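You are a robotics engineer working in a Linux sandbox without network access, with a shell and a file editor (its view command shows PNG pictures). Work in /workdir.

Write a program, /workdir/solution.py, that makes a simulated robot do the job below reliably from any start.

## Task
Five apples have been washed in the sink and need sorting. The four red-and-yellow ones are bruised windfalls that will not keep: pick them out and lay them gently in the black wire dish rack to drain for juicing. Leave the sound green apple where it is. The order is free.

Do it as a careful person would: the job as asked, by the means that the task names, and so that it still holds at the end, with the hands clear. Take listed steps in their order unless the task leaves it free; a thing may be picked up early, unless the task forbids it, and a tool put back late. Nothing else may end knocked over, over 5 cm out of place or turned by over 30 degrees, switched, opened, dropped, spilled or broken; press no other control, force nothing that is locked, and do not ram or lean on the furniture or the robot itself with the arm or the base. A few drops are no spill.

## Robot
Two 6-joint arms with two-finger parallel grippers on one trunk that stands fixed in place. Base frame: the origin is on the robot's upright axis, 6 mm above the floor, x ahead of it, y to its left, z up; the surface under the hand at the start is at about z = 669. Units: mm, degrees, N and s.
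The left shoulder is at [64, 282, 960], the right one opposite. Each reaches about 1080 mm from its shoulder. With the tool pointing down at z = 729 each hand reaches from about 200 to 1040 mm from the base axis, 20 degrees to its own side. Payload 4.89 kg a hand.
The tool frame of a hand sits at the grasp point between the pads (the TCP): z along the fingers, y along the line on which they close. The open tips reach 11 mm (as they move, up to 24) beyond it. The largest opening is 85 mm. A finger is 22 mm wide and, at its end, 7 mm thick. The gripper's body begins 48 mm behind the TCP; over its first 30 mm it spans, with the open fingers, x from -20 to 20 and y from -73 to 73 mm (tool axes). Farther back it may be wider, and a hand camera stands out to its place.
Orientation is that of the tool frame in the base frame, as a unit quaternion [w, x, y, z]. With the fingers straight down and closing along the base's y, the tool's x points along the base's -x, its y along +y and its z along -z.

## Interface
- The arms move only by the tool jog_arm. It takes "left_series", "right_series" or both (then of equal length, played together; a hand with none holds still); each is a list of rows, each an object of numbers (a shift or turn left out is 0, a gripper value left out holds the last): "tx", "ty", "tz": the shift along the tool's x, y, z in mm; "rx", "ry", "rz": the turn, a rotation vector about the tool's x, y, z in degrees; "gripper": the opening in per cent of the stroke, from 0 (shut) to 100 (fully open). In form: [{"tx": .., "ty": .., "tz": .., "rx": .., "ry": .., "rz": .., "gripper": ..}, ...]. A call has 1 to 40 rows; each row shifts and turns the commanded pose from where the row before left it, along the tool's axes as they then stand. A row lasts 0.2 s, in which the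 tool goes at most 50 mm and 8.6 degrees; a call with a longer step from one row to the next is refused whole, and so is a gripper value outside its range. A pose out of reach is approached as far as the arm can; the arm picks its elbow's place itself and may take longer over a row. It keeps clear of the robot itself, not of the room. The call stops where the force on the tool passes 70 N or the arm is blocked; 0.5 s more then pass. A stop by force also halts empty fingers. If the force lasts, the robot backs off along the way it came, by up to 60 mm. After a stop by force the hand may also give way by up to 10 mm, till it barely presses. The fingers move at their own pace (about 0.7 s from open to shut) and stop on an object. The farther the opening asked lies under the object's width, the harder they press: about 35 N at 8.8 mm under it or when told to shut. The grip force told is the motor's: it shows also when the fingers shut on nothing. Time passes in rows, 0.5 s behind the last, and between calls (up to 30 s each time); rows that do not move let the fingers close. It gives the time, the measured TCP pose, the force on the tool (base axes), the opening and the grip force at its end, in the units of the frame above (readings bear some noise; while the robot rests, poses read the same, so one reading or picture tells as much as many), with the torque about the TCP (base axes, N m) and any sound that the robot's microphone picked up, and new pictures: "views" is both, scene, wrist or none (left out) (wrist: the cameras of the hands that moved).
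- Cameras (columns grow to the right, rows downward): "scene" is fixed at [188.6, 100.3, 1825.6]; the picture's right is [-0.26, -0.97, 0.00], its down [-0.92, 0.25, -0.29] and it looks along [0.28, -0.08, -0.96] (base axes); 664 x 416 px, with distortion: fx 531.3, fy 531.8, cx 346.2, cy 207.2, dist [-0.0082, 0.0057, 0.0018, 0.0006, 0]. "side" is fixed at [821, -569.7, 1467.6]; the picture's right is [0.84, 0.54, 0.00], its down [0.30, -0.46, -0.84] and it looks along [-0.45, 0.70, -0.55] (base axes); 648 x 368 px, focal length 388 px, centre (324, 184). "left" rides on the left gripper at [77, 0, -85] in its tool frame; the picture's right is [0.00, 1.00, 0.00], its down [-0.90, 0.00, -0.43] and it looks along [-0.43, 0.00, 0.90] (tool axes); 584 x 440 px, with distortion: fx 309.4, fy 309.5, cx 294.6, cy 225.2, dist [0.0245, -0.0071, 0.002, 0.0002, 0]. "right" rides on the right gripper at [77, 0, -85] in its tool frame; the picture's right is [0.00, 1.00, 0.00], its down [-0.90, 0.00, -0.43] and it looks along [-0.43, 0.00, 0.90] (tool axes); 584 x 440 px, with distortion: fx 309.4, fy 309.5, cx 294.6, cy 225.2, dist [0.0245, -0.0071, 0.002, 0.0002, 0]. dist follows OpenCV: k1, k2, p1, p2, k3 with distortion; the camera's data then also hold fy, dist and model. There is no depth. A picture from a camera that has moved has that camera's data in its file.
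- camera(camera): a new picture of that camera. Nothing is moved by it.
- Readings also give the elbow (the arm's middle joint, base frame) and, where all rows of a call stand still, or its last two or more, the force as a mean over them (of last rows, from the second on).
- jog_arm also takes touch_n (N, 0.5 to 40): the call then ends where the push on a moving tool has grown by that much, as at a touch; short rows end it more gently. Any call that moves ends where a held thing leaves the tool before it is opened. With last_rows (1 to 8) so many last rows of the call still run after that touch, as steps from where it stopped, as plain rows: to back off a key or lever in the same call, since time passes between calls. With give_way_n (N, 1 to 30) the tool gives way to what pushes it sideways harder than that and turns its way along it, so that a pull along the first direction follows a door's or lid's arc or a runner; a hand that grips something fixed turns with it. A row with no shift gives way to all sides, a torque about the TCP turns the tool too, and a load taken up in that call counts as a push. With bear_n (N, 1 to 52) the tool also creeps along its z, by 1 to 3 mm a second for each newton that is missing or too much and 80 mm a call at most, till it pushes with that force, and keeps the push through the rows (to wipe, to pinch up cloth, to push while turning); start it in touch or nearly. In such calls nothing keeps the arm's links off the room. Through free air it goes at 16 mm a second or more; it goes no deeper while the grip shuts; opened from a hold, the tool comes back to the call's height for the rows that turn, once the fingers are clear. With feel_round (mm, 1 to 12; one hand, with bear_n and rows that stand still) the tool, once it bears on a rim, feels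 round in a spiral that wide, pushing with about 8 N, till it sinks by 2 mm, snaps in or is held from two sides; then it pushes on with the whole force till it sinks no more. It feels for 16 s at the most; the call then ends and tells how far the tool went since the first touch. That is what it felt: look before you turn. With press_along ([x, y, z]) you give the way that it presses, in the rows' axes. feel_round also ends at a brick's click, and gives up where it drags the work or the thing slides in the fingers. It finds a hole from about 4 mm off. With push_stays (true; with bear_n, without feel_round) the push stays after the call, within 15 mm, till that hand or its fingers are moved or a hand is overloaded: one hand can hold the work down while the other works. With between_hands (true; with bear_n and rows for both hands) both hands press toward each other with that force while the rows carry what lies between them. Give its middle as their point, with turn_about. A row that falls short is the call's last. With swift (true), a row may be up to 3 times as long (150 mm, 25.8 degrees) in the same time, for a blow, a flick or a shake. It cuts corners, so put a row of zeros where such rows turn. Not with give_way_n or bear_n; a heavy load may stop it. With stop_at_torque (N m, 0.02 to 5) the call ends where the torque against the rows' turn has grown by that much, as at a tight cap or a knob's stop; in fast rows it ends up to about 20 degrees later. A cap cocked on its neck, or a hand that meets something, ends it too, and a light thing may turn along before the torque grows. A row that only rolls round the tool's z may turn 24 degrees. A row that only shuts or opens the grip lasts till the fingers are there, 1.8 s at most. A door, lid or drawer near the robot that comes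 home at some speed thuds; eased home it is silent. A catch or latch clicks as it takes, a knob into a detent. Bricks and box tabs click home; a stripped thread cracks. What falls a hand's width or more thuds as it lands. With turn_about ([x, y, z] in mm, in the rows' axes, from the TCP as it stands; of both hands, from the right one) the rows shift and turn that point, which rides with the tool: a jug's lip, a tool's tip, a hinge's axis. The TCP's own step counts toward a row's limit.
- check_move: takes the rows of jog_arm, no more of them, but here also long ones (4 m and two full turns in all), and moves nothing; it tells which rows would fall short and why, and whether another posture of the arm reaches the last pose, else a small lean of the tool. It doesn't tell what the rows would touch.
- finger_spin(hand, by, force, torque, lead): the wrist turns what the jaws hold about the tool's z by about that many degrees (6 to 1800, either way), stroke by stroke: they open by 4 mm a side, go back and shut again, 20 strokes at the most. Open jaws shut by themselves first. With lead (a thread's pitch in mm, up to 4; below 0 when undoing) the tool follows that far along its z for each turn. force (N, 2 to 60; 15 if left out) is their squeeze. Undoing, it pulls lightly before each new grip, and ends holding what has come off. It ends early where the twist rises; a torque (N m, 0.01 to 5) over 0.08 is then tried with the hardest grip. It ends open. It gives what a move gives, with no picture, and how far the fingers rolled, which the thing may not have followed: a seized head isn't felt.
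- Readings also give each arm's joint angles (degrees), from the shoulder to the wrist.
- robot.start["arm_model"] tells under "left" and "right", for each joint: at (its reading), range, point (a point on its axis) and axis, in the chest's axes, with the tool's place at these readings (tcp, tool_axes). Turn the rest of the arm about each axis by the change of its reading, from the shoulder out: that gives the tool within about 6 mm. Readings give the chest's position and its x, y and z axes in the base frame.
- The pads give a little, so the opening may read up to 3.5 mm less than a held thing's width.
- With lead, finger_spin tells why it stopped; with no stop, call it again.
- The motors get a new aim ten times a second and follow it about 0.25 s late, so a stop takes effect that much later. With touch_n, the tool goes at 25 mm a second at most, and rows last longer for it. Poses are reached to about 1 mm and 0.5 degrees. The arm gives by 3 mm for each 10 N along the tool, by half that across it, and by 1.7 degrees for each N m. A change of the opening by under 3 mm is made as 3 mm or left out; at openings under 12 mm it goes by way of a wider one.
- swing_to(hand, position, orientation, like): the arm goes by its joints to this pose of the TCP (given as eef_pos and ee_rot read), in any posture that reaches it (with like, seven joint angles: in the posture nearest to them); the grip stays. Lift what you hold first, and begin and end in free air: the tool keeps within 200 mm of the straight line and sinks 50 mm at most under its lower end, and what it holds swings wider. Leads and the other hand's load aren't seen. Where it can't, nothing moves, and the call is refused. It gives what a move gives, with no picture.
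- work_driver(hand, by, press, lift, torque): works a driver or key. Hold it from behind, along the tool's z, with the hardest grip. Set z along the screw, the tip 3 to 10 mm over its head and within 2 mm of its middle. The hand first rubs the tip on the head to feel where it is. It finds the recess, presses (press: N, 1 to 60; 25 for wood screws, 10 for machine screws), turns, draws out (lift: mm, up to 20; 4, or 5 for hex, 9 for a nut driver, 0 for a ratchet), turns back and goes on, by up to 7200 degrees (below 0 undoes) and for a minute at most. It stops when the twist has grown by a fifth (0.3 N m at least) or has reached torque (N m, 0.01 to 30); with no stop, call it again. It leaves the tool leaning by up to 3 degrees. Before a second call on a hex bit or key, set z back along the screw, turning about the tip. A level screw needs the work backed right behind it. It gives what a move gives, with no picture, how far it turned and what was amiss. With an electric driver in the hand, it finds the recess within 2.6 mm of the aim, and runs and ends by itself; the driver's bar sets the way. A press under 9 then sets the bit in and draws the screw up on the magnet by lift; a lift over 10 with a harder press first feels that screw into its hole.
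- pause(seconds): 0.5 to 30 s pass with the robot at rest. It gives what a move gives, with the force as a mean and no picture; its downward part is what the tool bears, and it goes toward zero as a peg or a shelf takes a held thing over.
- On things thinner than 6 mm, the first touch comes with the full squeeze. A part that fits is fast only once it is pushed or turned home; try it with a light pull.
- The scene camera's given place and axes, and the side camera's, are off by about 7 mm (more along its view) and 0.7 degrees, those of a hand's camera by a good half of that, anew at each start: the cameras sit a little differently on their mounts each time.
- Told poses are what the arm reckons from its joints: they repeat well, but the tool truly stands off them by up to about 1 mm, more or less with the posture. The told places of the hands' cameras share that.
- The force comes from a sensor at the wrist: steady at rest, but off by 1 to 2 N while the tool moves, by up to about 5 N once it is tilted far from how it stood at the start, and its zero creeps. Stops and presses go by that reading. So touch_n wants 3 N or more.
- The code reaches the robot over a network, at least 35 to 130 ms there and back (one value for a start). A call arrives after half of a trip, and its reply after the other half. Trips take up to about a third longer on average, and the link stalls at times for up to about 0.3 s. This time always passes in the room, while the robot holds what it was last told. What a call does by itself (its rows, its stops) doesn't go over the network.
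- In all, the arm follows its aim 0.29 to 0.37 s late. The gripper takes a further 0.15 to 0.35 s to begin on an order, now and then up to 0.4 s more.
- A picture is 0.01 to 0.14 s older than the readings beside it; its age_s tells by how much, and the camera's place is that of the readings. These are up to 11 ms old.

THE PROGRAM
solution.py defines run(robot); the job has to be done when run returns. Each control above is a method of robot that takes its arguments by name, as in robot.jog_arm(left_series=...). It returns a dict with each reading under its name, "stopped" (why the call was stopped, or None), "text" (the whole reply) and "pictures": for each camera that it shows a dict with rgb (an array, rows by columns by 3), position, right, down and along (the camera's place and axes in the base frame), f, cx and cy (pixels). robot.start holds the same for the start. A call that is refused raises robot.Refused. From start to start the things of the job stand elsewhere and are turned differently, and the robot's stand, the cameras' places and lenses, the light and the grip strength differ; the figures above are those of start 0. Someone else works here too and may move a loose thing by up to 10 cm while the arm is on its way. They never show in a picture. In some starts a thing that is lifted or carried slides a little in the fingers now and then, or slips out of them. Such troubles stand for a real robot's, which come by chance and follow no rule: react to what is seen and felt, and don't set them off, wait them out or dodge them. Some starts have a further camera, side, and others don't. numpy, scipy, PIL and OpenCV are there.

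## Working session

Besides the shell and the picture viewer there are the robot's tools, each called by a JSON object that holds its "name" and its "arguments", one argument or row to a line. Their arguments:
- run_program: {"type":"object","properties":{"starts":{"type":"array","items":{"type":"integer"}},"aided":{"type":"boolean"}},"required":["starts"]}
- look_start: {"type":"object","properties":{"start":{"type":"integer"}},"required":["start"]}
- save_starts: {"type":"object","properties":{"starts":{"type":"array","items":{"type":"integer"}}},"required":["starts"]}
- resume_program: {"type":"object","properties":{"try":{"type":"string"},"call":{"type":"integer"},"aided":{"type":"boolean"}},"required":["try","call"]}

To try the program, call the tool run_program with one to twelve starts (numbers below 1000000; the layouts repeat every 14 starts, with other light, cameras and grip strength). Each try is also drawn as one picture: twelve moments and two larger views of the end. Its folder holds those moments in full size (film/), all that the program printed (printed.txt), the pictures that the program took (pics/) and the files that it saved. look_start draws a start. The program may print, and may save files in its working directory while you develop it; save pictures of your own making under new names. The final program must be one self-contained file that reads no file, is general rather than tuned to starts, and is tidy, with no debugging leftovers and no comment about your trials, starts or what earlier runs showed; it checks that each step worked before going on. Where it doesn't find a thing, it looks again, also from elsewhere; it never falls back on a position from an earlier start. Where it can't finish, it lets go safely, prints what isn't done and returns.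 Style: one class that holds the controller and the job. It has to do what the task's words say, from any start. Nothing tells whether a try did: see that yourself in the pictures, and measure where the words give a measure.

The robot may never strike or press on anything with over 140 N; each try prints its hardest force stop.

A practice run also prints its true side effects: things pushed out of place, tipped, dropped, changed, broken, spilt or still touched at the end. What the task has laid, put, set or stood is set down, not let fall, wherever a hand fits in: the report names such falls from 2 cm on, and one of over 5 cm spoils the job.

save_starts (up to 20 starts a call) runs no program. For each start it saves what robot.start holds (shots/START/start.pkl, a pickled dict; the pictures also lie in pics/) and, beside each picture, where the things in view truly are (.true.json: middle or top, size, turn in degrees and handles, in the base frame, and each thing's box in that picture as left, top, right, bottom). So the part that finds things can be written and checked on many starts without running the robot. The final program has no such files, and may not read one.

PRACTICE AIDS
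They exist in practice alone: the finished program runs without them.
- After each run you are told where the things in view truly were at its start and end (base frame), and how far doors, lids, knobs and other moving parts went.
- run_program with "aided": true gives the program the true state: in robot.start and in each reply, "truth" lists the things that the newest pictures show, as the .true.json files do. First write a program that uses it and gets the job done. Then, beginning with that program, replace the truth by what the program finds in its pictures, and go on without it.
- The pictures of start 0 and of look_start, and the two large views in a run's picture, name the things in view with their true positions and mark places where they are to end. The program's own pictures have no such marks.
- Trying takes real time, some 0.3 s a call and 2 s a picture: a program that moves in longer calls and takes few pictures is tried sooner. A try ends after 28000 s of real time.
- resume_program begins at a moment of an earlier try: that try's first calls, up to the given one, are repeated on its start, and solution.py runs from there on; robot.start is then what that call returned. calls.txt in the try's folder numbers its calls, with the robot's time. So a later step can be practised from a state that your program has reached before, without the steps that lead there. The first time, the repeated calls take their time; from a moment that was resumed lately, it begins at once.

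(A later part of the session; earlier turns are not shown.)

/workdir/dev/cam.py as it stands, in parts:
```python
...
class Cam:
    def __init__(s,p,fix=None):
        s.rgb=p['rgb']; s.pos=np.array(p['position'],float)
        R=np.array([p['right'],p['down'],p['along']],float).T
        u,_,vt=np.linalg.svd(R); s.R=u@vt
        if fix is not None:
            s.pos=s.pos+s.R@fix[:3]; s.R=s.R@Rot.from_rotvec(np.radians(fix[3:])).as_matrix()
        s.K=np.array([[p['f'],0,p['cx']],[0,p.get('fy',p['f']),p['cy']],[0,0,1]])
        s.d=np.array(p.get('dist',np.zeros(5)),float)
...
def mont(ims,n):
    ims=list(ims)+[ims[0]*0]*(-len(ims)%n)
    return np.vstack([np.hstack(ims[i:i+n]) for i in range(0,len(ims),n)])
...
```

View /workdir/dev/m.png

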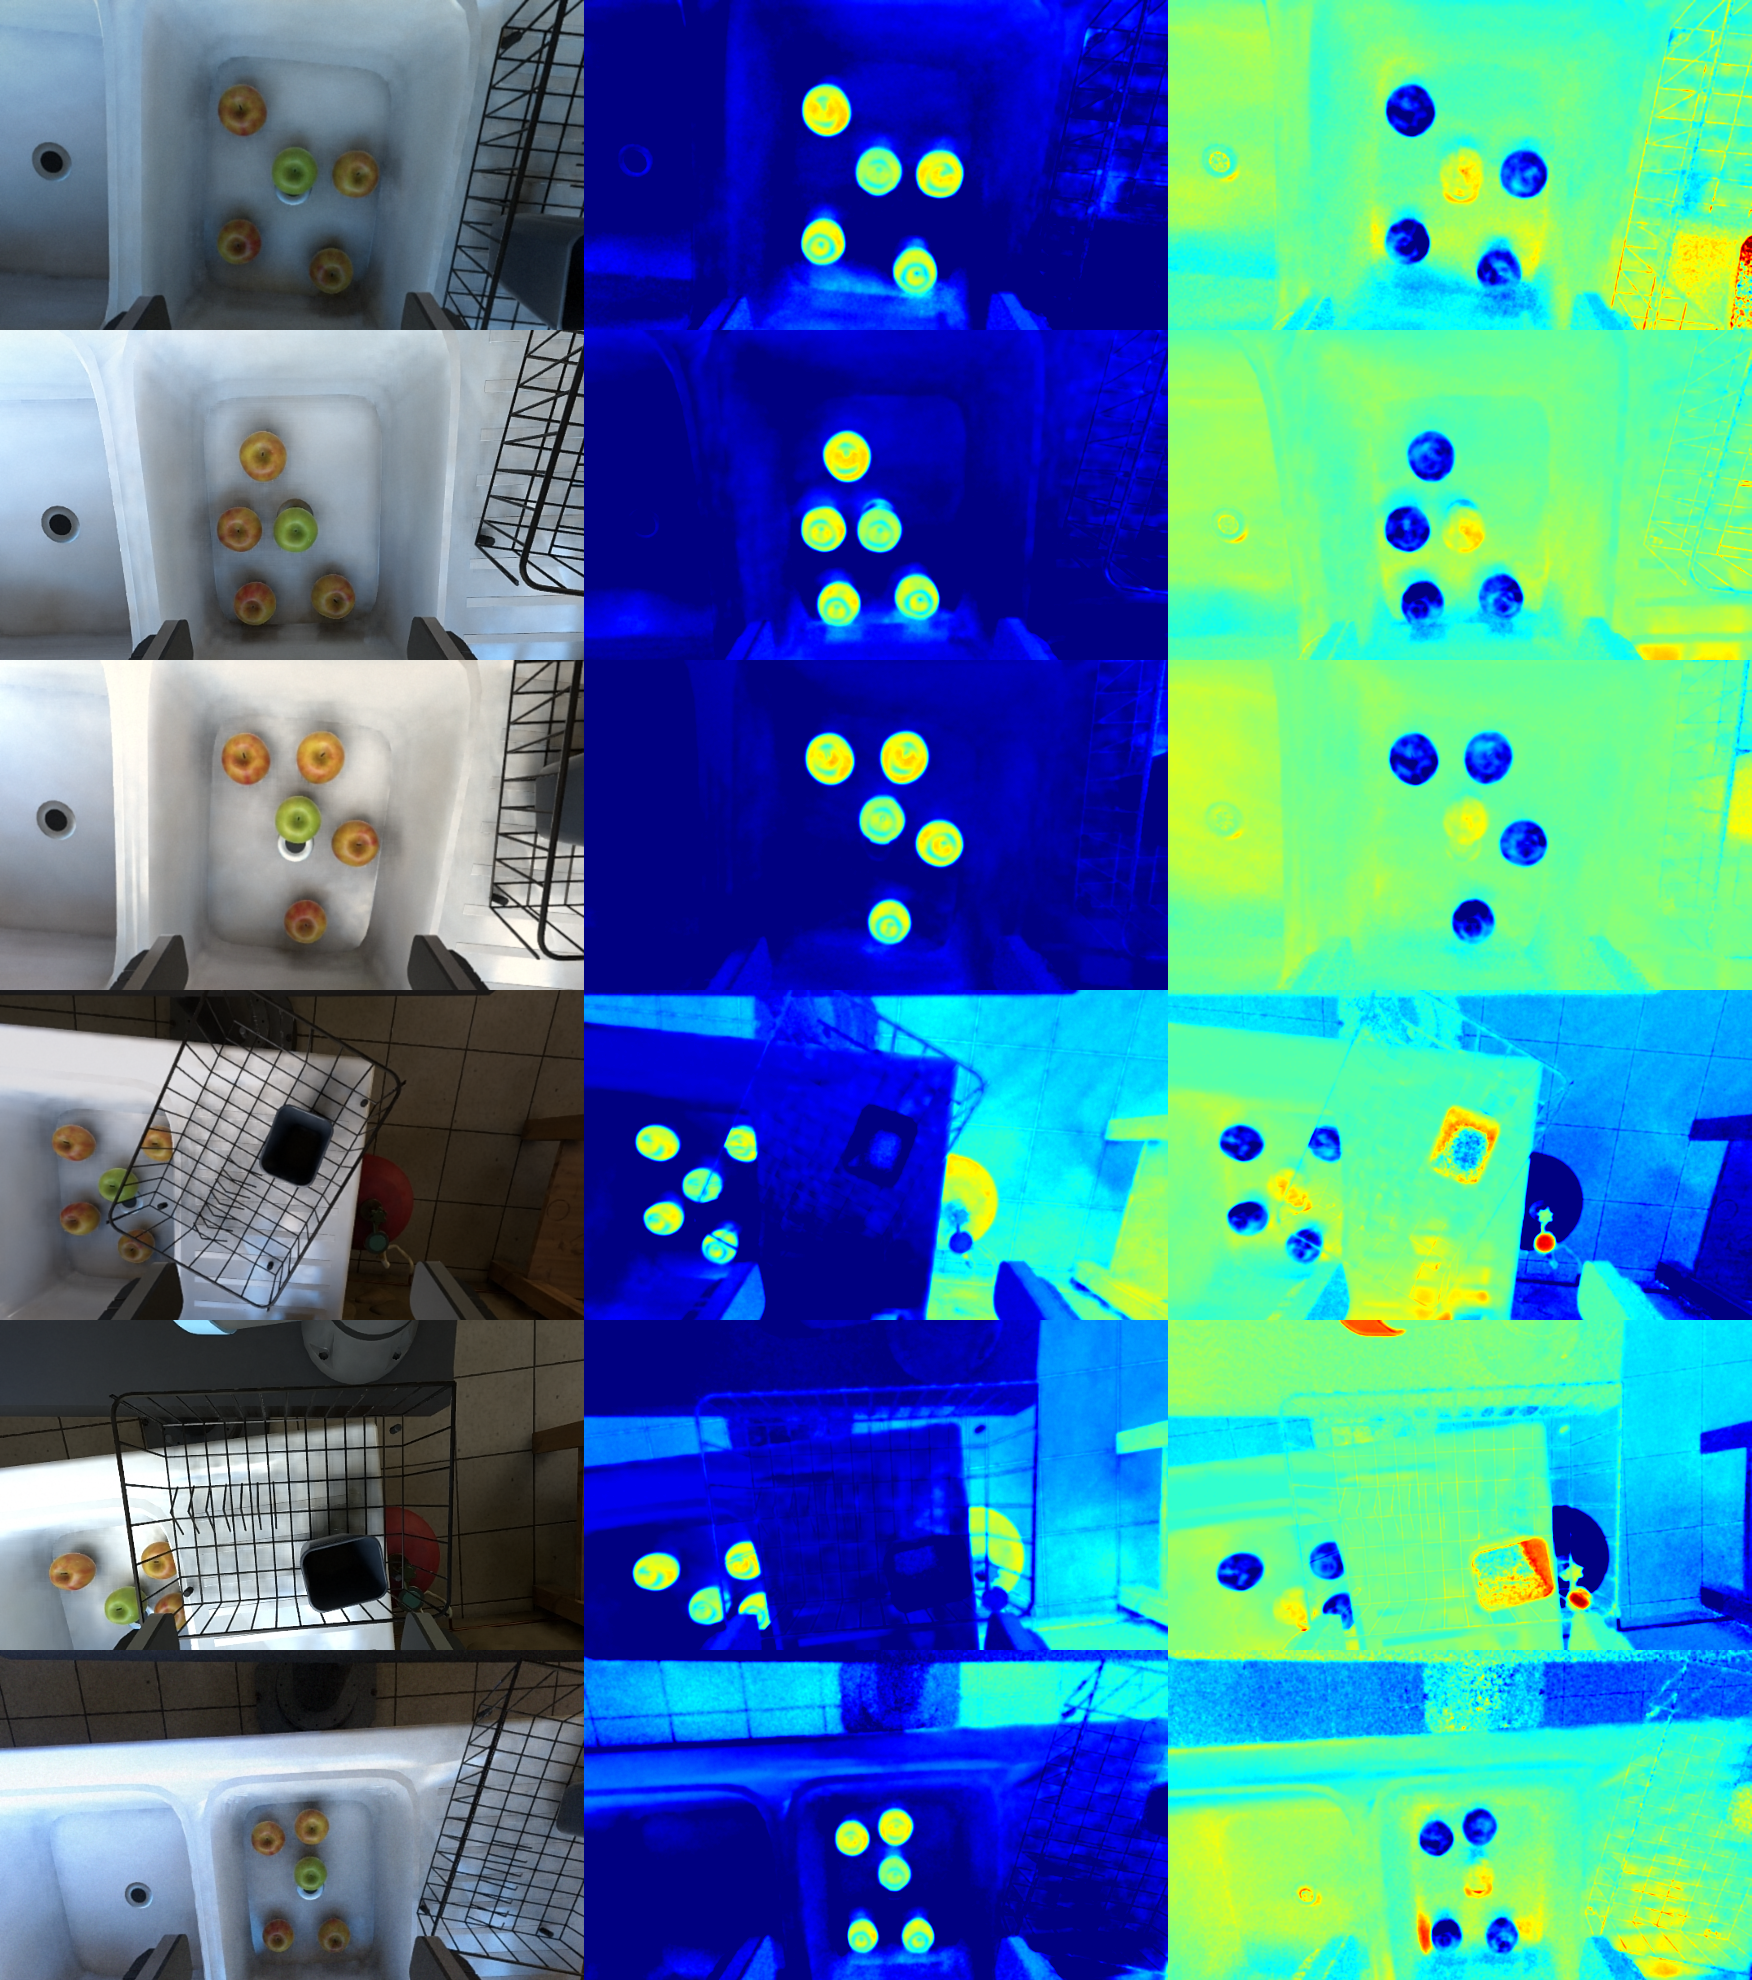

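```bash
cd /workdir/dev; cat > p0_head.py <<'E'
"""Moves the four windfall apples from the sink into the wire dish rack and leaves the green one.

The left hand does the job with its own camera. Sink, rack and apples are measured by fitting
their shapes to its pictures, and every grip and every place in the rack is chosen for the room it
leaves around hand and arm. Lengths are in mm, angles in degrees, forces in N.
"""
from types import SimpleNamespace

import cv2
import numpy as np
from scipy.ndimage import binary_fill_holes, map_coordinates
from scipy.optimize import least_squares
from scipy.spatial.transform import Rotation

UP = np.array([0.0, 0.0, 1.0])
FINGERS_DOWN = np.diag([-1.0, 1.0, -1.0])
HAND_CAMERA = np.array([77.0, 0.0, -85.0])
STROKE = 85.0

WINDFALLS = 4
APPLE_RADIUS = 31.5
APPLE_REST = 30.5  # height of an apple's middle over what it lies on

# The sink's frame: origin in the drain of the apples' basin, x to the wall, y to the drainboard.
BASIN_DEPTH = 165.0
COUNTER_FRONT, COUNTER_BACK, COUNTER_END = -272.0, 307.0, 447.0
OTHER_DRAIN = np.array([0.0, -372.5, 0.0])

# The rack's frame: origin in the middle of its floor, x along it toward the plate prongs.
RACK_FLOOR = np.array([150.0, 115.0, 0.0])
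RACK_RIM = np.array([170.0, 125.0, 78.0])
RACK_FEET = 21.0
PRONG_X, PRONG_Y, PRONG_HALF, PRONG_TOP = np.arange(20.0, 141.0, 20.0), -10.0, 30.0, 39.0
POT_FOOT, POT_TOP, POT_HEIGHT = np.array([35.0, 28.0]), np.array([42.5, 35.0]), 101.0


def turn(vector):
    """Rotation matrices of rotation vectors."""
    return Rotation.from_rotvec(vector, degrees=True).as_matrix()


def unit(v):
    return v / np.maximum(np.linalg.norm(v, axis=-1, keepdims=True), 1e-9)


def frame(origin, axes):
    return SimpleNamespace(origin=np.array(origin, float), axes=np.array(axes, float))


def to_base(f, points):
    return np.asarray(points, float) @ f.axes.T + f.origin


def to_local(f, points):
    return (np.asarray(points, float) - f.origin) @ f.axes


def nudged(f, step):
    """The frame shifted by step[:3] and turned by step[3:], both in its own axes."""
    return frame(to_base(f, step[:3]), f.axes @ turn(step[3:6]))


def grid(*axes):
    return np.stack(np.meshgrid(*axes, indexing="ij"), -1).reshape(-1, len(axes)).astype(float)


def sample(image, pixels, outside=0.0):
    return map_coordinates(image, [pixels[..., 1], pixels[..., 0]], order=1, cval=outside)


def rounded_box(xy, half, corner):
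    """Signed distance to a rectangle with round corners; below 0 inside."""
    q = np.abs(xy) - half + corner
    return np.linalg.norm(np.maximum(q, 0), axis=-1) + np.minimum(q.max(-1), 0) - corner


class AppleSorter:
E
cat > p1_see.py <<'E'
    # ------------------------------------------------------------------ pictures

    @staticmethod
    def develop(picture):
        """A picture's camera and its maps: lightness, fruit colour, greenness and thin dark lines."""
        rgb = cv2.GaussianBlur(np.asarray(picture["rgb"], np.float32), (0, 0), 0.8)
        dimmest = rgb.min(2)
        pale = dimmest >= 0.5 * np.percentile(dimmest, 95)
        unclipped = pale & (rgb.max(2) < 250)
        rgb /= np.maximum(np.median(rgb[unclipped if unclipped.sum() > 2000 else pale], 0), 1)
        red, green, blue = np.moveaxis(rgb, 2, 0)
        light, warm = rgb.mean(2), np.maximum(red, green)
        disc = cv2.getStructuringElement(cv2.MORPH_ELLIPSE, (15, 15))
        lines = cv2.morphologyEx(np.log(light + 0.2), cv2.MORPH_BLACKHAT, disc)
        axes = np.array([picture["right"], picture["down"], picture["along"]], float).T
        return SimpleNamespace(
            told=frame(picture["position"], Rotation.from_matrix(axes).as_matrix()),
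            lens=np.array([[picture["f"], 0, picture["cx"]],
                           [0, picture.get("fy", picture["f"]), picture["cy"]], [0, 0, 1]], float),
            dist=np.array(picture.get("dist", np.zeros(5)), float),
            light=light,
            solid=cv2.morphologyEx(light, cv2.MORPH_CLOSE, disc[2:-2, 2:-2]),
            colour=(warm - blue) / (warm + 0.25),
            greenness=(green - red) / (green + red + 0.05),
            lines=cv2.GaussianBlur(lines, (0, 0), 1.1) - cv2.GaussianBlur(lines, (0, 0), 5))

    def eye(self, view):
        """The camera's frame, corrected for how it really sits on its mount."""
        return nudged(view.told, self.mount)

    def project(self, view, points):
        q = to_local(self.eye(view), points)
        depth = np.maximum(q[..., 2], 1.0)
        x, y = q[..., 0] / depth, q[..., 1] / depth
        k1, k2, p1, p2, k3 = view.dist
        r = np.minimum(x * x + y * y, 2.5)
        gain = 1 + r * (k1 + r * (k2 + r * k3)) + 2 * (r < 2.5) * (p1 * y + p2 * x)
        bent = np.stack([x * gain + p2 * r, y * gain + p1 * r], -1)
        return bent * view.lens.diagonal()[:2] + view.lens[:2, 2]

    def rays(self, view, pixels):
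        flat = cv2.undistortPoints(np.asarray(pixels, float).reshape(-1, 1, 2), view.lens, view.dist)
        return unit(np.c_[flat[:, 0], np.ones(len(flat))]) @ self.eye(view).axes.T

    # ------------------------------------------------------------------ finding apples

    def outline(self, view, axis, spread):
        """Fits a ball's outline near the cone (axis, tangent of half its angle); None if there is none."""
        eye = self.eye(view).origin
        around = np.linspace(0, 2 * np.pi, 60, endpoint=False)
        triples = (np.arange(60)[:, None, None] + np.array([[0, 8, 16], [0, 13, 26], [0, 20, 40]])) % 60
        for reach in (0.5, 0.25, 0.15):
            side = unit(np.cross(axis, view.told.axes[:, 0]))
            spokes = np.outer(np.cos(around), side) + np.outer(np.sin(around), np.cross(axis, side))
            steps = spread * np.linspace(1 - reach, 1 + reach, 61)
            fan = unit(axis + spokes[:, None] * steps[:, None])
            profile = sample(view.colour, self.project(view, eye + 100 * fan), np.nan)
            gap = int(np.clip(max(1.5 / view.lens[0, 0], 0.03 * spread) / (steps[1] - steps[0]), 1, 15))
            fall = np.nan_to_num(profile[:, :-2 * gap] - profile[:, 2 * gap:])
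            edge, sharp = fan[np.arange(60), fall.argmax(1) + gap], fall.max(1) > 0.07
            a, b, c = np.moveaxis(edge[triples.reshape(-1, 3)], 1, 0)
            normals = unit(np.cross(b - a, c - a))
            angles = np.arccos(np.clip(np.abs(normals @ edge.T), 0, 1))
            own = np.arccos(np.clip(np.abs((normals * a).sum(1, keepdims=True)), 0, 1))
            agree = sharp & (np.abs(angles - own) < max(0.8 / view.lens[0, 0], 0.035 * spread))
            rim = agree[agree.sum(1).argmax()]
            if rim.sum() < 16:
                return None
            cone = np.linalg.lstsq(edge[rim], np.ones(rim.sum()), rcond=None)[0]
            axis, spread = unit(cone), np.sqrt(max(cone @ cone - 1, 1e-6))
        face = axis + spread * spokes[:, None] * np.linspace(0.3, 0.85, 5)[:, None]
        face = self.project(view, eye + 100 * face)
        fruit = sample(view.colour, face) > 0.22
        if fruit.mean() < 0.55 or rim.mean() < 0.4:
            return None
        distance = APPLE_RADIUS * np.hypot(1, spread) / spread
        return SimpleNamespace(eye=eye, axis=axis, distance=distance, at=eye + distance * axis, whole=rim.mean(),
                               green=np.median(sample(view.greenness, face)[fruit]) > -0.03,
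                               hue=np.median(sample(view.greenness, face)[fruit]), sat=np.median(sample(view.colour, face)))

    def spot_apples(self, view):
        """All apples in a picture, each placed by its apparent size."""
        found = []
        for level in (0.28, 0.4):
            mask = cv2.morphologyEx((view.colour > level).astype(np.uint8), cv2.MORPH_CLOSE, np.ones((5, 5)))
            holes = (binary_fill_holes(mask) & (mask == 0)).astype(np.uint8)
            mask |= holes & ~cv2.morphologyEx(holes, cv2.MORPH_OPEN, np.ones((25, 25)))
            depth = cv2.distanceTransform(np.pad(mask, 1), cv2.DIST_L2, 5)[1:-1, 1:-1].copy()
            for _ in range(30):
                _, radius, _, pixel = cv2.minMaxLoc(depth)
                if radius < 9:
                    break
                cv2.circle(depth, pixel, int(1.3 * radius), 0, -1)
                rays = self.rays(view, pixel + radius * np.array([[0, 0], [1, 0], [0, 1]]))
                apple = self.outline(view, rays[0], np.linalg.norm(rays[1:] - rays[0], axis=1).max())
                if apple:
                    found.append(apple)
        apples = []
        for apple in sorted(found, key=lambda a: -a.whole):
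            if all(np.linalg.norm(apple.axis - a.axis) * a.distance > 0.9 * APPLE_RADIUS for a in apples):
                apples.append(apple)
        return apples

    def triangulate_apples(self, views):
        """The middles of the apples that show in the first picture and in another."""
        first, *others = [[a for a in self.spot_apples(v) if a.whole > 0.6] for v in views]
        middles = []
        for apple in first:
            same = [apple] + [a for seen in others for a in seen if np.linalg.norm(a.at - apple.at) < 45]
            across = [np.eye(3) - np.outer(a.axis, a.axis) for a in same]
            if np.linalg.eigvalsh(sum(across))[0] > 0.02:
                middle = np.linalg.solve(sum(across), sum(m @ a.eye for m, a in zip(across, same)))
                if max(np.linalg.norm(m @ (middle - a.eye)) for m, a in zip(across, same)) < 6:
                    middles.append(middle)
        return np.reshape(middles, (-1, 3))

    # ------------------------------------------------------------------ finding the sink

    def fit_sink(self, views, apples):
        """The sink's frame from the apples' height and the counter's front and end; None if unclear."""
        guess = np.r_[np.median(apples[:, :2], 0), np.median(apples[:, 2]) - APPLE_REST]
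        front = grid([COUNTER_FRONT], np.arange(-500, COUNTER_END - 15, 15), [BASIN_DEPTH])
        end = grid(np.arange(COUNTER_FRONT + 15, COUNTER_BACK - 15, 10), [COUNTER_END], [BASIN_DEPTH])

        def slide(sink, edge, outward, shifts):
            points = edge + shifts[:, None, None] * outward
            step = []
            for view in views:
                inner, outer = (sample(view.solid, self.project(view, to_base(sink, points + d * outward)), np.nan)
                                for d in (-2.5, 2.5))
                step.append(np.nan_to_num((inner - outer) / (np.maximum(inner, outer) + 0.3)))
            score = np.sum(step, 0).mean(1)
            return score.max(), shifts[score.argmax()] * outward

        sink = frame(guess, np.eye(3))
        for yaws, shifts in ((np.arange(-30, 30.1, 1.5), np.arange(-180.0, 181, 4)),
                             (np.arange(-1.6, 1.7, 0.2), np.arange(-10.0, 10.1, 0.5))):
            fits = []
            for yaw in yaws:
                turned = nudged(sink, [0, 0, 0, 0, 0, yaw])
                (a, to_front), (b, to_end) = (slide(turned, front, np.array([-1.0, 0, 0]), shifts),
                                              slide(turned, end, np.array([0, 1.0, 0]), shifts))
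                fits.append((a + b, frame(to_base(turned, to_front + to_end), turned.axes)))
            sink = max(fits, key=lambda fit: fit[0])[1]
        return sink if self.drain_shows(views, sink) else None

    def drain_shows(self, views, sink):
        """Whether a dark drain hole is seen where this sink would have one."""
        ring = turn(np.outer(np.arange(0, 360, 30), UP))[:, 0]
        for view in views:
            for drain in (np.zeros(3), OTHER_DRAIN):
                hole, around = (sample(view.light, self.project(view, to_base(sink, drain + r * ring)), np.nan)
                                for r in (9, 38))
                if hole.max() < 0.6 * around.min():
                    return True
        return False

    # ------------------------------------------------------------------ finding the rack

    @staticmethod
    def rack_wires():
        """Points along the rack's wires and the wires' directions there."""
        wires = []
        for s in (-1, 1):
            for t in np.linspace(-1, 1, 13):
                wires += [(RACK_FLOOR * [t, 0, 1], RACK_FLOOR * [t, s, 1]),
                          (RACK_FLOOR * [t, s, 1], RACK_RIM * [t, s, 1])]
            for t in np.linspace(-1, 1, 7):
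                wires += [(RACK_FLOOR * [0, t, 1], RACK_FLOOR * [s, t, 1]),
                          (RACK_FLOOR * [s, t, 1], RACK_RIM * [s, t, 1])]
            wires += 2 * [(RACK_RIM * [-0.9, s, 1], RACK_RIM * [0.9, s, 1]),
                          (RACK_RIM * [s, -0.85, 1], RACK_RIM * [s, 0.85, 1])]
            wires += [(np.array([x, PRONG_Y + s * PRONG_HALF, 0]), np.array([x, PRONG_Y, PRONG_TOP]))
                      for x in PRONG_X]
        points, directions = [], []
        for a, b in wires:
            count = int(np.linalg.norm(b - a) / 11)
            points += [a + (b - a) * (i + 0.5) / count for i in range(count)]
            directions += [unit(b - a)] * count
        return np.array(points), np.array(directions)

    def rack_match(self, views, rack):
        """How strongly the pictures show thin dark lines where this rack has its wires."""
        points = to_base(rack, self.wires[0])
        return np.mean([np.clip(sample(v.lines, self.project(v, points)) / 0.2, -1, 1) for v in views])

    def snap_rack(self, views, rack, reaches=(6, 5, 4, 3, 2), calibrate=False):
        """Pulls the rack's wires onto the nearest dark lines; can correct the camera's mount with it."""
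        points, directions = self.wires
        for reach in reaches:
            offsets = np.linspace(-reach, reach, 8 * reach + 1)
            pairs = []
            for view in views:
                pixels = self.project(view, to_base(rack, points))
                normal = unit(self.project(view, to_base(rack, points + directions)) - pixels)[:, ::-1] * [1, -1]
                dark = sample(view.lines, pixels[:, None] + offsets[:, None] * normal[:, None])
                peak = dark.max(1, keepdims=True)
                good = (peak[:, 0] > 0.06) & (np.maximum(dark[:, 0], dark[:, -1]) < 0.85 * peak[:, 0])
                near = np.abs(offsets - offsets[dark.argmax(1), None]) < 2
                weight = (near * np.maximum(dark - 0.7 * peak, 0))[good]
                shift = weight @ offsets / weight.sum(1)
                pairs.append((view, points[good], pixels[good] + shift[:, None] * normal[good], normal[good]))

            def misses(x, start=rack, pairs=pairs):
                if calibrate:
                    self.mount = x[6:].copy()
                moved = nudged(start, x)
                return np.concatenate([((self.project(v, to_base(moved, p)) - seen) * n).sum(1)
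                                       for v, p, seen, n in pairs]
                                      + [0.05 * x[:6], self.mount * np.repeat([0.1, 1.0], 3)])

            x = np.r_[np.zeros(6), self.mount] if calibrate else np.zeros(6)
            for _ in range(4 if calibrate else 2):
                slopes = np.array([misses(x + 0.01 * e) for e in np.eye(len(x))])
                miss = misses(x)
                weight = 1 / np.sqrt(1 + (3 * miss / reach) ** 2)
                x = x - np.linalg.lstsq((100 * (slopes - miss) * weight).T, miss * weight, rcond=None)[0]
            if calibrate:
                self.mount = x[6:]
            rack = nudged(rack, x)
        return rack

    def rack_guesses(self, view, height):
        """The few best places and turns for the rack's floor grid in one picture."""
        cell, half = 3.0, 70
        span = np.arange(-600, 600, cell)
        corner = np.r_[self.eye(view).origin[:2], height]
        plan = sample(view.lines, self.project(view, corner + grid(span, span, [0]))).reshape(len(span), -1)
        plan = cv2.GaussianBlur(np.clip(plan, -0.2, 0.2), (0, 0), 0.7)
        floor = np.r_[grid(np.linspace(-1, 1, 13), np.linspace(-1, 1, 80), [0]),
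                      grid(np.linspace(-1, 1, 100), np.linspace(-1, 1, 7), [0])] * RACK_FLOOR
        guesses = []
        for yaw in range(0, 180, 2):
            stamp = np.zeros((2 * half + 1, 2 * half + 1), np.float32)
            cells = np.rint(floor @ turn(yaw * UP).T / cell).astype(int) + half
            stamp[cells[:, 0], cells[:, 1]] = 1
            _, score, _, (j, i) = cv2.minMaxLoc(cv2.matchTemplate(plan, stamp, cv2.TM_CCORR))
            guesses.append((score, frame(corner + [span[i + half], span[j + half], 0], turn(yaw * UP))))
        return [rack for _, rack in sorted(guesses, key=lambda g: -g[0])[:3]]

    def search_rack(self, views, height, known=()):
        """Finds the rack afresh. Its grid repeats, so a fit is also tried a mesh further and turned round."""
        def best(guesses):
            fits = [self.snap_rack(views, guess) for guess in guesses]
            return max(((self.rack_match(views, fit), fit) for fit in fits), key=lambda f: f[0])

        score, rack = best([*known, *(self.snap_rack([v], g) for v in views for g in self.rack_guesses(v, height))])
        steps = [np.r_[step * RACK_FLOOR / [6, 3, 1], 0, 0, 0] for step in grid([-1, 0, 1], [-1, 0, 1], [0])]
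        for _ in range(6):
            better, other = best([nudged(rack, s if s.any() else [0, 0, 0, 0, 0, 180]) for s in steps])
            if better < score + 0.003:
                break
            score, rack = better, other
        return rack

    def fit_pot(self, views):
        """The cutlery pot's frame in the rack's: the body that covers most dark and least pale."""
        evidence = []
        for view in views:
            dark = np.clip((0.42 - view.solid) / 0.12, -1, 1)
            evidence.append(np.where(dark > 0, dark * np.clip((0.1 - view.colour) / 0.05, -0.5, 1), dark)[::2, ::2])
        signs = grid([-1, 1], [-1, 1])
        hull = np.array([[*(s * (half - cut)), z] for half, z in ((POT_FOOT, 0), (POT_TOP, POT_HEIGHT))
                         for s in signs for cut in ([10, 0], [0, 10])])

        def place(x, y, yaw):
            return frame([x, y, 0], turn(yaw * UP))

        def cover(spot):
            total = 0.0
            for view, gain in zip(views, evidence):
                pixels = self.project(view, to_base(self.rack, to_base(place(*spot), hull)))
                shape = np.zeros(gain.shape, np.uint8)
                cv2.fillConvexPoly(shape, cv2.convexHull(np.clip(4 * pixels, -2e4, 2e4).astype(np.int32)), 1, shift=3)
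                total += gain[shape > 0].sum()
            return total

        spot = max(grid(np.arange(-120, 121, 20), np.arange(-80, 81, 20), [0, 90]), key=cover)
        spot = max(spot + grid([-8, 0, 8], [-8, 0, 8], np.arange(-75, 91, 15)), key=cover)
        for step in (4, 4, 2, 1):
            spot = max(spot + step * grid([-1, 0, 1], [-1, 0, 1], [-1.5, 0, 1.5]), key=cover)
        return place(*spot)

E
cat > tsee.py <<'E'
import pickle,time,sys
exec(open('p0_head.py').read()+open('p1_see.py').read())
np.set_printoptions(precision=1,suppress=True,linewidth=200)
for s in (15,16,17,18,19,20,21,23,24,25,26,27):
    S=pickle.load(open(f'../runs/003_start{s}/shots.pkl','rb'))
    T=[t for x in S for t in x['truth']]
    A=AppleSorter();A.mount=np.zeros(6);A.wires=A.rack_wires()
    t0=time.time()
    V=[A.develop(x['pic']) for x in S[:6]]
    m=A.triangulate_apples([V[1],V[0]]);t1=time.time()
    ap=np.unique([t['centre'] for t in T if 'windfall' in t['name']],axis=0)
    z=np.median([a.at[2] for a in A.spot_apples(V[1]) if a.whole>.7])
    rack=A.search_rack(V[:2],z-APPLE_REST+BASIN_DEPTH+RACK_FEET);t2=time.time()
    tr=[t for t in S[4]['truth'] if 'top' in t][0]
    def err(r): return np.r_[to_base(r,[60,0,0])-tr['top'],(np.degrees(np.arctan2(r.axes[1,0],r.axes[0,0]))-tr['yaw']+180)%360-180,np.degrees(np.arccos(r.axes[2,2]))]
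    print('==',s,len(m),'zsize',round(z-ap[:,2].mean(),1),'rack0',err(rack),round(A.rack_match(V[:2],rack),2))
    rack=A.search_rack(V[3:],rack.origin[2],[rack])
    rack=A.snap_rack(V,rack,calibrate=True);A.rack=rack;t3=time.time()
    print('  rack',err(rack),'match',[round(float(A.rack_match(V[3:],nudged(rack,d))),2) for d in ([0]*6,[0,0,0,0,0,180],[25,0,0,0,0,0],[0,38.3,0,0,0,0])],'mount',A.mount)
    pot=A.fit_pot(V[3:]);t4=time.time()
    tp=[t for t in S[4]['truth'] if 'cutlery' in t['name']][0]
    print('  pot',to_base(rack,to_base(pot,[0,0,50]))-tp['centre'],pot.origin,np.degrees(np.arctan2(pot.axes[1,0],pot.axes[0,0])))
    m=A.triangulate_apples([V[2],V[1],V[0]]+V[3:])
    print('  apples',len(m),[m[np.linalg.norm(m-a,axis=1).argmin()]-a for a in ap])
    sink=A.fit_sink(V,m);t5=time.time()
    sp=[t for t in T if t['name']=='swivel spout']
    import json
    sp=[t for c in ('scene','right','left','side') for t in json.load(open(f'../shots/{s%14}/pics/000_{c}.true.json'))['things'] if t['name']=='swivel spout'][0]
    d=np.array(sp['pivot'])-sp['handles'][0];a=np.arctan2(d[1],d[0])-np.radians(11.5)
    print('  sink',None if sink is None else (to_local(sink,sp['pivot'])[:2],np.degrees([np.arctan2(sink.axes[1,0],sink.axes[0,0]),a])),'t',np.diff([t0,t1,t2,t3,t4,t5]))
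    print('  ',[(int(np.linalg.norm(m-a.at,axis=1).min()),int(a.whole*100),int(a.hue*100),int(a.sat*100)) for v in V[:3] for a in A.spot_apples(v)])
    pickle.dump(dict(sink=sink,rack=rack,pot=pot,apples=[(m[np.linalg.norm(m-a.at,axis=1).argmin()],a.green) for a in A.spot_apples(V[2])]),open(f'scene{s}.pkl','wb'))
E
python3 tsee.py
```

```text
== 15 4 zsize 43.0 rack0 [-88.6  21.6   1.3 179.2   0.3] 0.41
  rack [ 0.9  0.4  0.5 -0.5  0. ] match [0.73, 0.68, 0.48, 0.36] mount [-3.6 -2.5  0.2  0.   0.  -0.3]
  pot [-1.2  1.9 -0.5] [-47.  61.   0.] 4.5
  apples 5 [array([1. , 0.1, 4.8]), array([ 0.6, -0.2,  5. ]), array([1.2, 0.3, 8.8]), array([1.6, 0.8, 5.7])]
  sink (array([ 262.7, -225.4]), array([3.4, 3.4])) t [0.3 1.9 1.8 0.1 0.9]
   [(46, 100, -14, 52), (39, 100, -20, 51), (39, 100, -21, 48), (45, 91, 4, 44), (203, 63, -14, 48), (630, 46, -58, 52), (473, 41, -18, 31), (421, 40, -13, 33), (595, 40, -21, 46), (44, 100, -17, 52), (34, 100, -20, 50), (56, 96, -16, 43), (34, 96, -22, 43), (40, 95, 2, 41), (370, 41, -14, 31), (25, 100, -22, 54), (25, 100, -21, 48), (31, 98, -17, 56), (34, 96, -15, 46), (28, 90, 3, 45)]
== 16 5 zsize 43.8 rack0 [ -66.4    8.3   -3.9 -179.8    0.9] 0.32
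  rack [-0.9  0.1 -1.8 -0.5  0.1] match [0.75, 0.69, 0.49, 0.37] mount [-3.6 -5.6 -0.5 -0.2  0.5  0.7]
  pot [-2.1  1.8 -2.6] [-43.  58.   0.] 12.0
  apples 5 [array([0.1, 0.6, 3.3]), array([-1.8,  0.3,  5.6]), array([-0.3,  0.6,  2.1]), array([-1.3,  0.7,  5.4])]
  sink (array([ 265.1, -224.3]), array([0.9, 1.3])) t [0.3 2.1 1.9 0.1 1. ]
   [(49, 100, -17, 53), (31, 100, -17, 50), (39, 100, -20, 48), (54, 95, 4, 43), (68, 70, -16, 40), (1221, 50, -12, 39), (40, 100, -17, 52), (30, 100, -19, 48), (43, 100, -22, 43), (61, 98, -16, 42), (34, 95, 4, 42), (533, 66, -15, 34), (27, 100, -17, 55), (21, 100, -19, 49), (23, 100, -21, 46), (39, 98, -15, 44), (21, 96, 4, 44)]
== 17 5 zsize 35.1 rack0 [  1.2 -27.6  -5.9  -0.1   0.8] 0.37
  rack [-0.7  0.6 -0.6  0.4  0.1] match [0.72, 0.67, 0.48, 0.35] mount [-0.7 -3.1 -4.6 -0.3  0.3 -0.4]
  pot [ 1.4  1.3 -0.4] [-44.  58.   0.] 3.0000000000000004
  apples 5 [array([-0.5, -0.8,  4.7]), array([ 0.2, -0.6,  7.2]), array([0. , 0.2, 5.8]), array([ 0.7, -0. ,  5.4])]
  sink (array([ 263.4, -223.8]), array([-4.7, -4.4])) t [0.3 2.  1.5 0.1 0.9]
   [(41, 100, -19, 51), (36, 100, -14, 50), (31, 93, -14, 48), (57, 91, -15, 45), (47, 90, 5, 42), (437, 51, -47, 49), (474, 50, -54, 51), (35, 100, -16, 51), (29, 100, -19, 51), (26, 100, -16, 47), (45, 98, -15, 45), (31, 86, 4, 43), (1389, 45, -17, 34), (25, 100, -20, 53), (25, 100, -15, 54), (23, 100, -17, 48), (37, 95, -16, 46), (25, 91, 4, 45)]
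== 18 4 zsize 46.2 rack0 [ 20.2   1.5  47.6 179.4   3.4] 0.07
  rack [-225.8 -159.3   65.1  179.5    4.1] match [0.06, 0.06, 0.05, 0.0] mount [-0.6 -0.   5.7 -0.2  0.2  0.5]
  pot [-188.9 -143.2   54.8] [139. -75.   0.] -55.5
  apples 5 [array([-2.8,  0.7,  4.1]), array([-1.1,  1.5,  8.5]), array([-3.4,  1.1,  4.1]), array([-2.5,  0.1,  3.9])]
  sink (array([ 266.8, -223.6]), array([-5.1, -4.4])) t [0.4 0.8 1.5 0.1 0.8]
   [(43, 100, -19, 50), (40, 100, -20, 47), (52, 100, 5, 39), (56, 95, -14, 35), (50, 80, -13, 46), (33, 100, -17, 54), (33, 100, -21, 51), (29, 100, -22, 47), (52, 100, -17, 42), (36, 91, 4, 42), (25, 100, -15, 56), (24, 100, -19, 53), (19, 100, -20, 49), (34, 100, -15, 45), (28, 90, 5, 44)]
== 19 3 zsize 46.0 rack0 [ -4.   98.2  54.8 -89.4   8. ] 0.12
  rack [121.3 135.7  68.9 -89.6   0.7] match [0.08, 0.07, 0.04, 0.04] mount [  1.4   7.1 -16.    0.3  -0.1  -0.2]
  pot [-3.6  7.5 66.7] [-118.   30.    0.] 87.0
  apples 5 [array([-1.1,  0.5, 18.6]), array([ 0.1, -1.3, 17.8]), array([-2.1, -0.7, 26.9]), array([ 2.5,  0.7, 18.2])]
  sink (array([ 266.5, -223.5]), array([4.3, 5. ])) t [0.4 0.7 1.8 0.1 0.9]
   [(42, 100, -14, 51), (45, 100, -20, 50), (46, 86, 4, 42), (162, 51, -15, 37), (1040, 46, -11, 38), (430, 43, -16, 40), (41, 100, -15, 51), (39, 100, -19, 49), (50, 98, -16, 43), (49, 98, -22, 47), (46, 96, 4, 41), (600, 56, -16, 41), (34, 100, -15, 54), (30, 100, -19, 51), (33, 100, -16, 45), (33, 95, -20, 49), (28, 86, 4, 43)]
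== 20 4 zsize 48.3 rack0 [ 64.3  99.1  49.7 -89.9   2.4] 0.13
  rack [165.5 -51.7  44.   89.7   5.7] match [0.08, 0.07, 0.07, 0.01] mount [-6.1 -5.   7.3 -0.3  0.8  0.5]
  pot [-15.2  11.9  50.7] [ 59. -82.   0.] 9.0Traceback (most recent call last):
  File "/workdir/dev/tsee.py", line 24, in <module>
    print('  apples',len(m),[m[np.linalg.norm(m-a,axis=1).argmin()]-a for a in ap])
                               ~~~~~~~~~~~~~~~~~~~~~~~~~~~~~~~~~^^
ValueError: attempt to get argmin of an empty sequence
```

```bash
cd /workdir/dev; cat > tz.py <<'E'
import pickle
from cam import mont
exec(open('p0_head.py').read()+open('p1_see.py').read())
np.set_printoptions(precision=1,suppress=True,linewidth=200)
S=pickle.load(open(f'../runs/002_start0/shots.pkl','rb'))
A=AppleSorter();A.mount=np.load('fix0.npy')
ap=np.array([[441,89,699.5],[456,-71,699],[639,102,700],[695,1,699.5],[523,16,700]])
ims=[]
for i in (8,9,10,15):
    v=A.develop(S[i]['pic'])
    for a in A.spot_apples(v):
        t=ap[np.linalg.norm(ap-a.at,axis=1).argmin()];d=np.linalg.norm(t-a.eye)
        print(i,t,round(d),'R',round(31.5*d/a.distance,1),'off',a.eye+a.axis*d-t,a.whole)
        u=A.project(v,a.at);k=5
        M=np.array([[k,0,200-k*u[0]],[0,k,200-k*u[1]]])
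        im=cv2.warpAffine(S[i]['pic']['rgb'][...,::-1].copy(),M,(400,400),flags=cv2.INTER_CUBIC)
        s=unit(np.cross(a.axis,[1,0,0]));an=np.linspace(0,6.28,40)
        P=a.eye+a.axis*np.sqrt(a.distance**2-31.5**2)+31.5*(np.outer(np.cos(an),s)+np.outer(np.sin(an),np.cross(a.axis,s)))
        for p in A.project(v,P): cv2.circle(im,tuple(np.rint((p-u)*k+200).astype(int)),1,(255,0,0),-1)
        ims.append(im)
cv2.imwrite('m.png',mont(ims[-12:],4))
E
python3 tz.py
```

```text
8 [441.   89.  699.5] 620 R 33.7 off [-1.2 -0.2  0.2] 1.0
8 [456. -71. 699.] 624 R 33.3 off [-2.  -1.6  0.6] 1.0
8 [639. 102. 700.] 619 R 34.3 off [0.5 0.6 0.2] 1.0
8 [695.    1.  699.5] 627 R 33.4 off [ 0.5 -0.3  0.1] 1.0
8 [523.  16. 700.] 608 R 33.2 off [ 0.4 -1.2  0. ] 1.0
9 [456. -71. 699.] 441 R 33.4 off [-2.1 -1.5  1.1] 1.0
9 [639. 102. 700.] 417 R 34.3 off [0.6 1.1 0.3] 1.0
9 [523.  16. 700.] 413 R 33.3 off [-0.1 -1.1  0.1] 1.0
9 [695.    1.  699.5] 423 R 33.3 off [ 0.7 -0.4  0.2] 1.0
9 [441.   89.  699.5] 437 R 34.0 off [-1.4  0.2  0.5] 1.0
10 [441.   89.  699.5] 442 R 34.0 off [ 1.3 -0.3  0.2] 1.0
10 [456. -71. 699.] 453 R 33.5 off [ 0.3 -1.9  0.5] 1.0
10 [695.    1.  699.5] 540 R 33.8 off [ 2.5 -0.1  1.8] 0.9
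10 [639. 102. 700.] 513 R 34.3 off [2.  0.6 1.3] 0.8333333333333334
10 [523.  16. 700.] 458 R 33.9 off [ 1.1 -1.6  0.5] 0.8166666666666667
15 [695.    1.  699.5] 626 R 33.8 off [ 2.  -0.2  1.8] 1.0
15 [639. 102. 700.] 616 R 34.9 off [ 2.  -0.1  1.5] 0.85
15 [639. 102. 700.] 616 R 18.6 off [174.2 120.4 436.4] 0.45
15 [695.    1.  699.5] 626 R 30.6 off [175.7 118.2 392.5] 0.4
```

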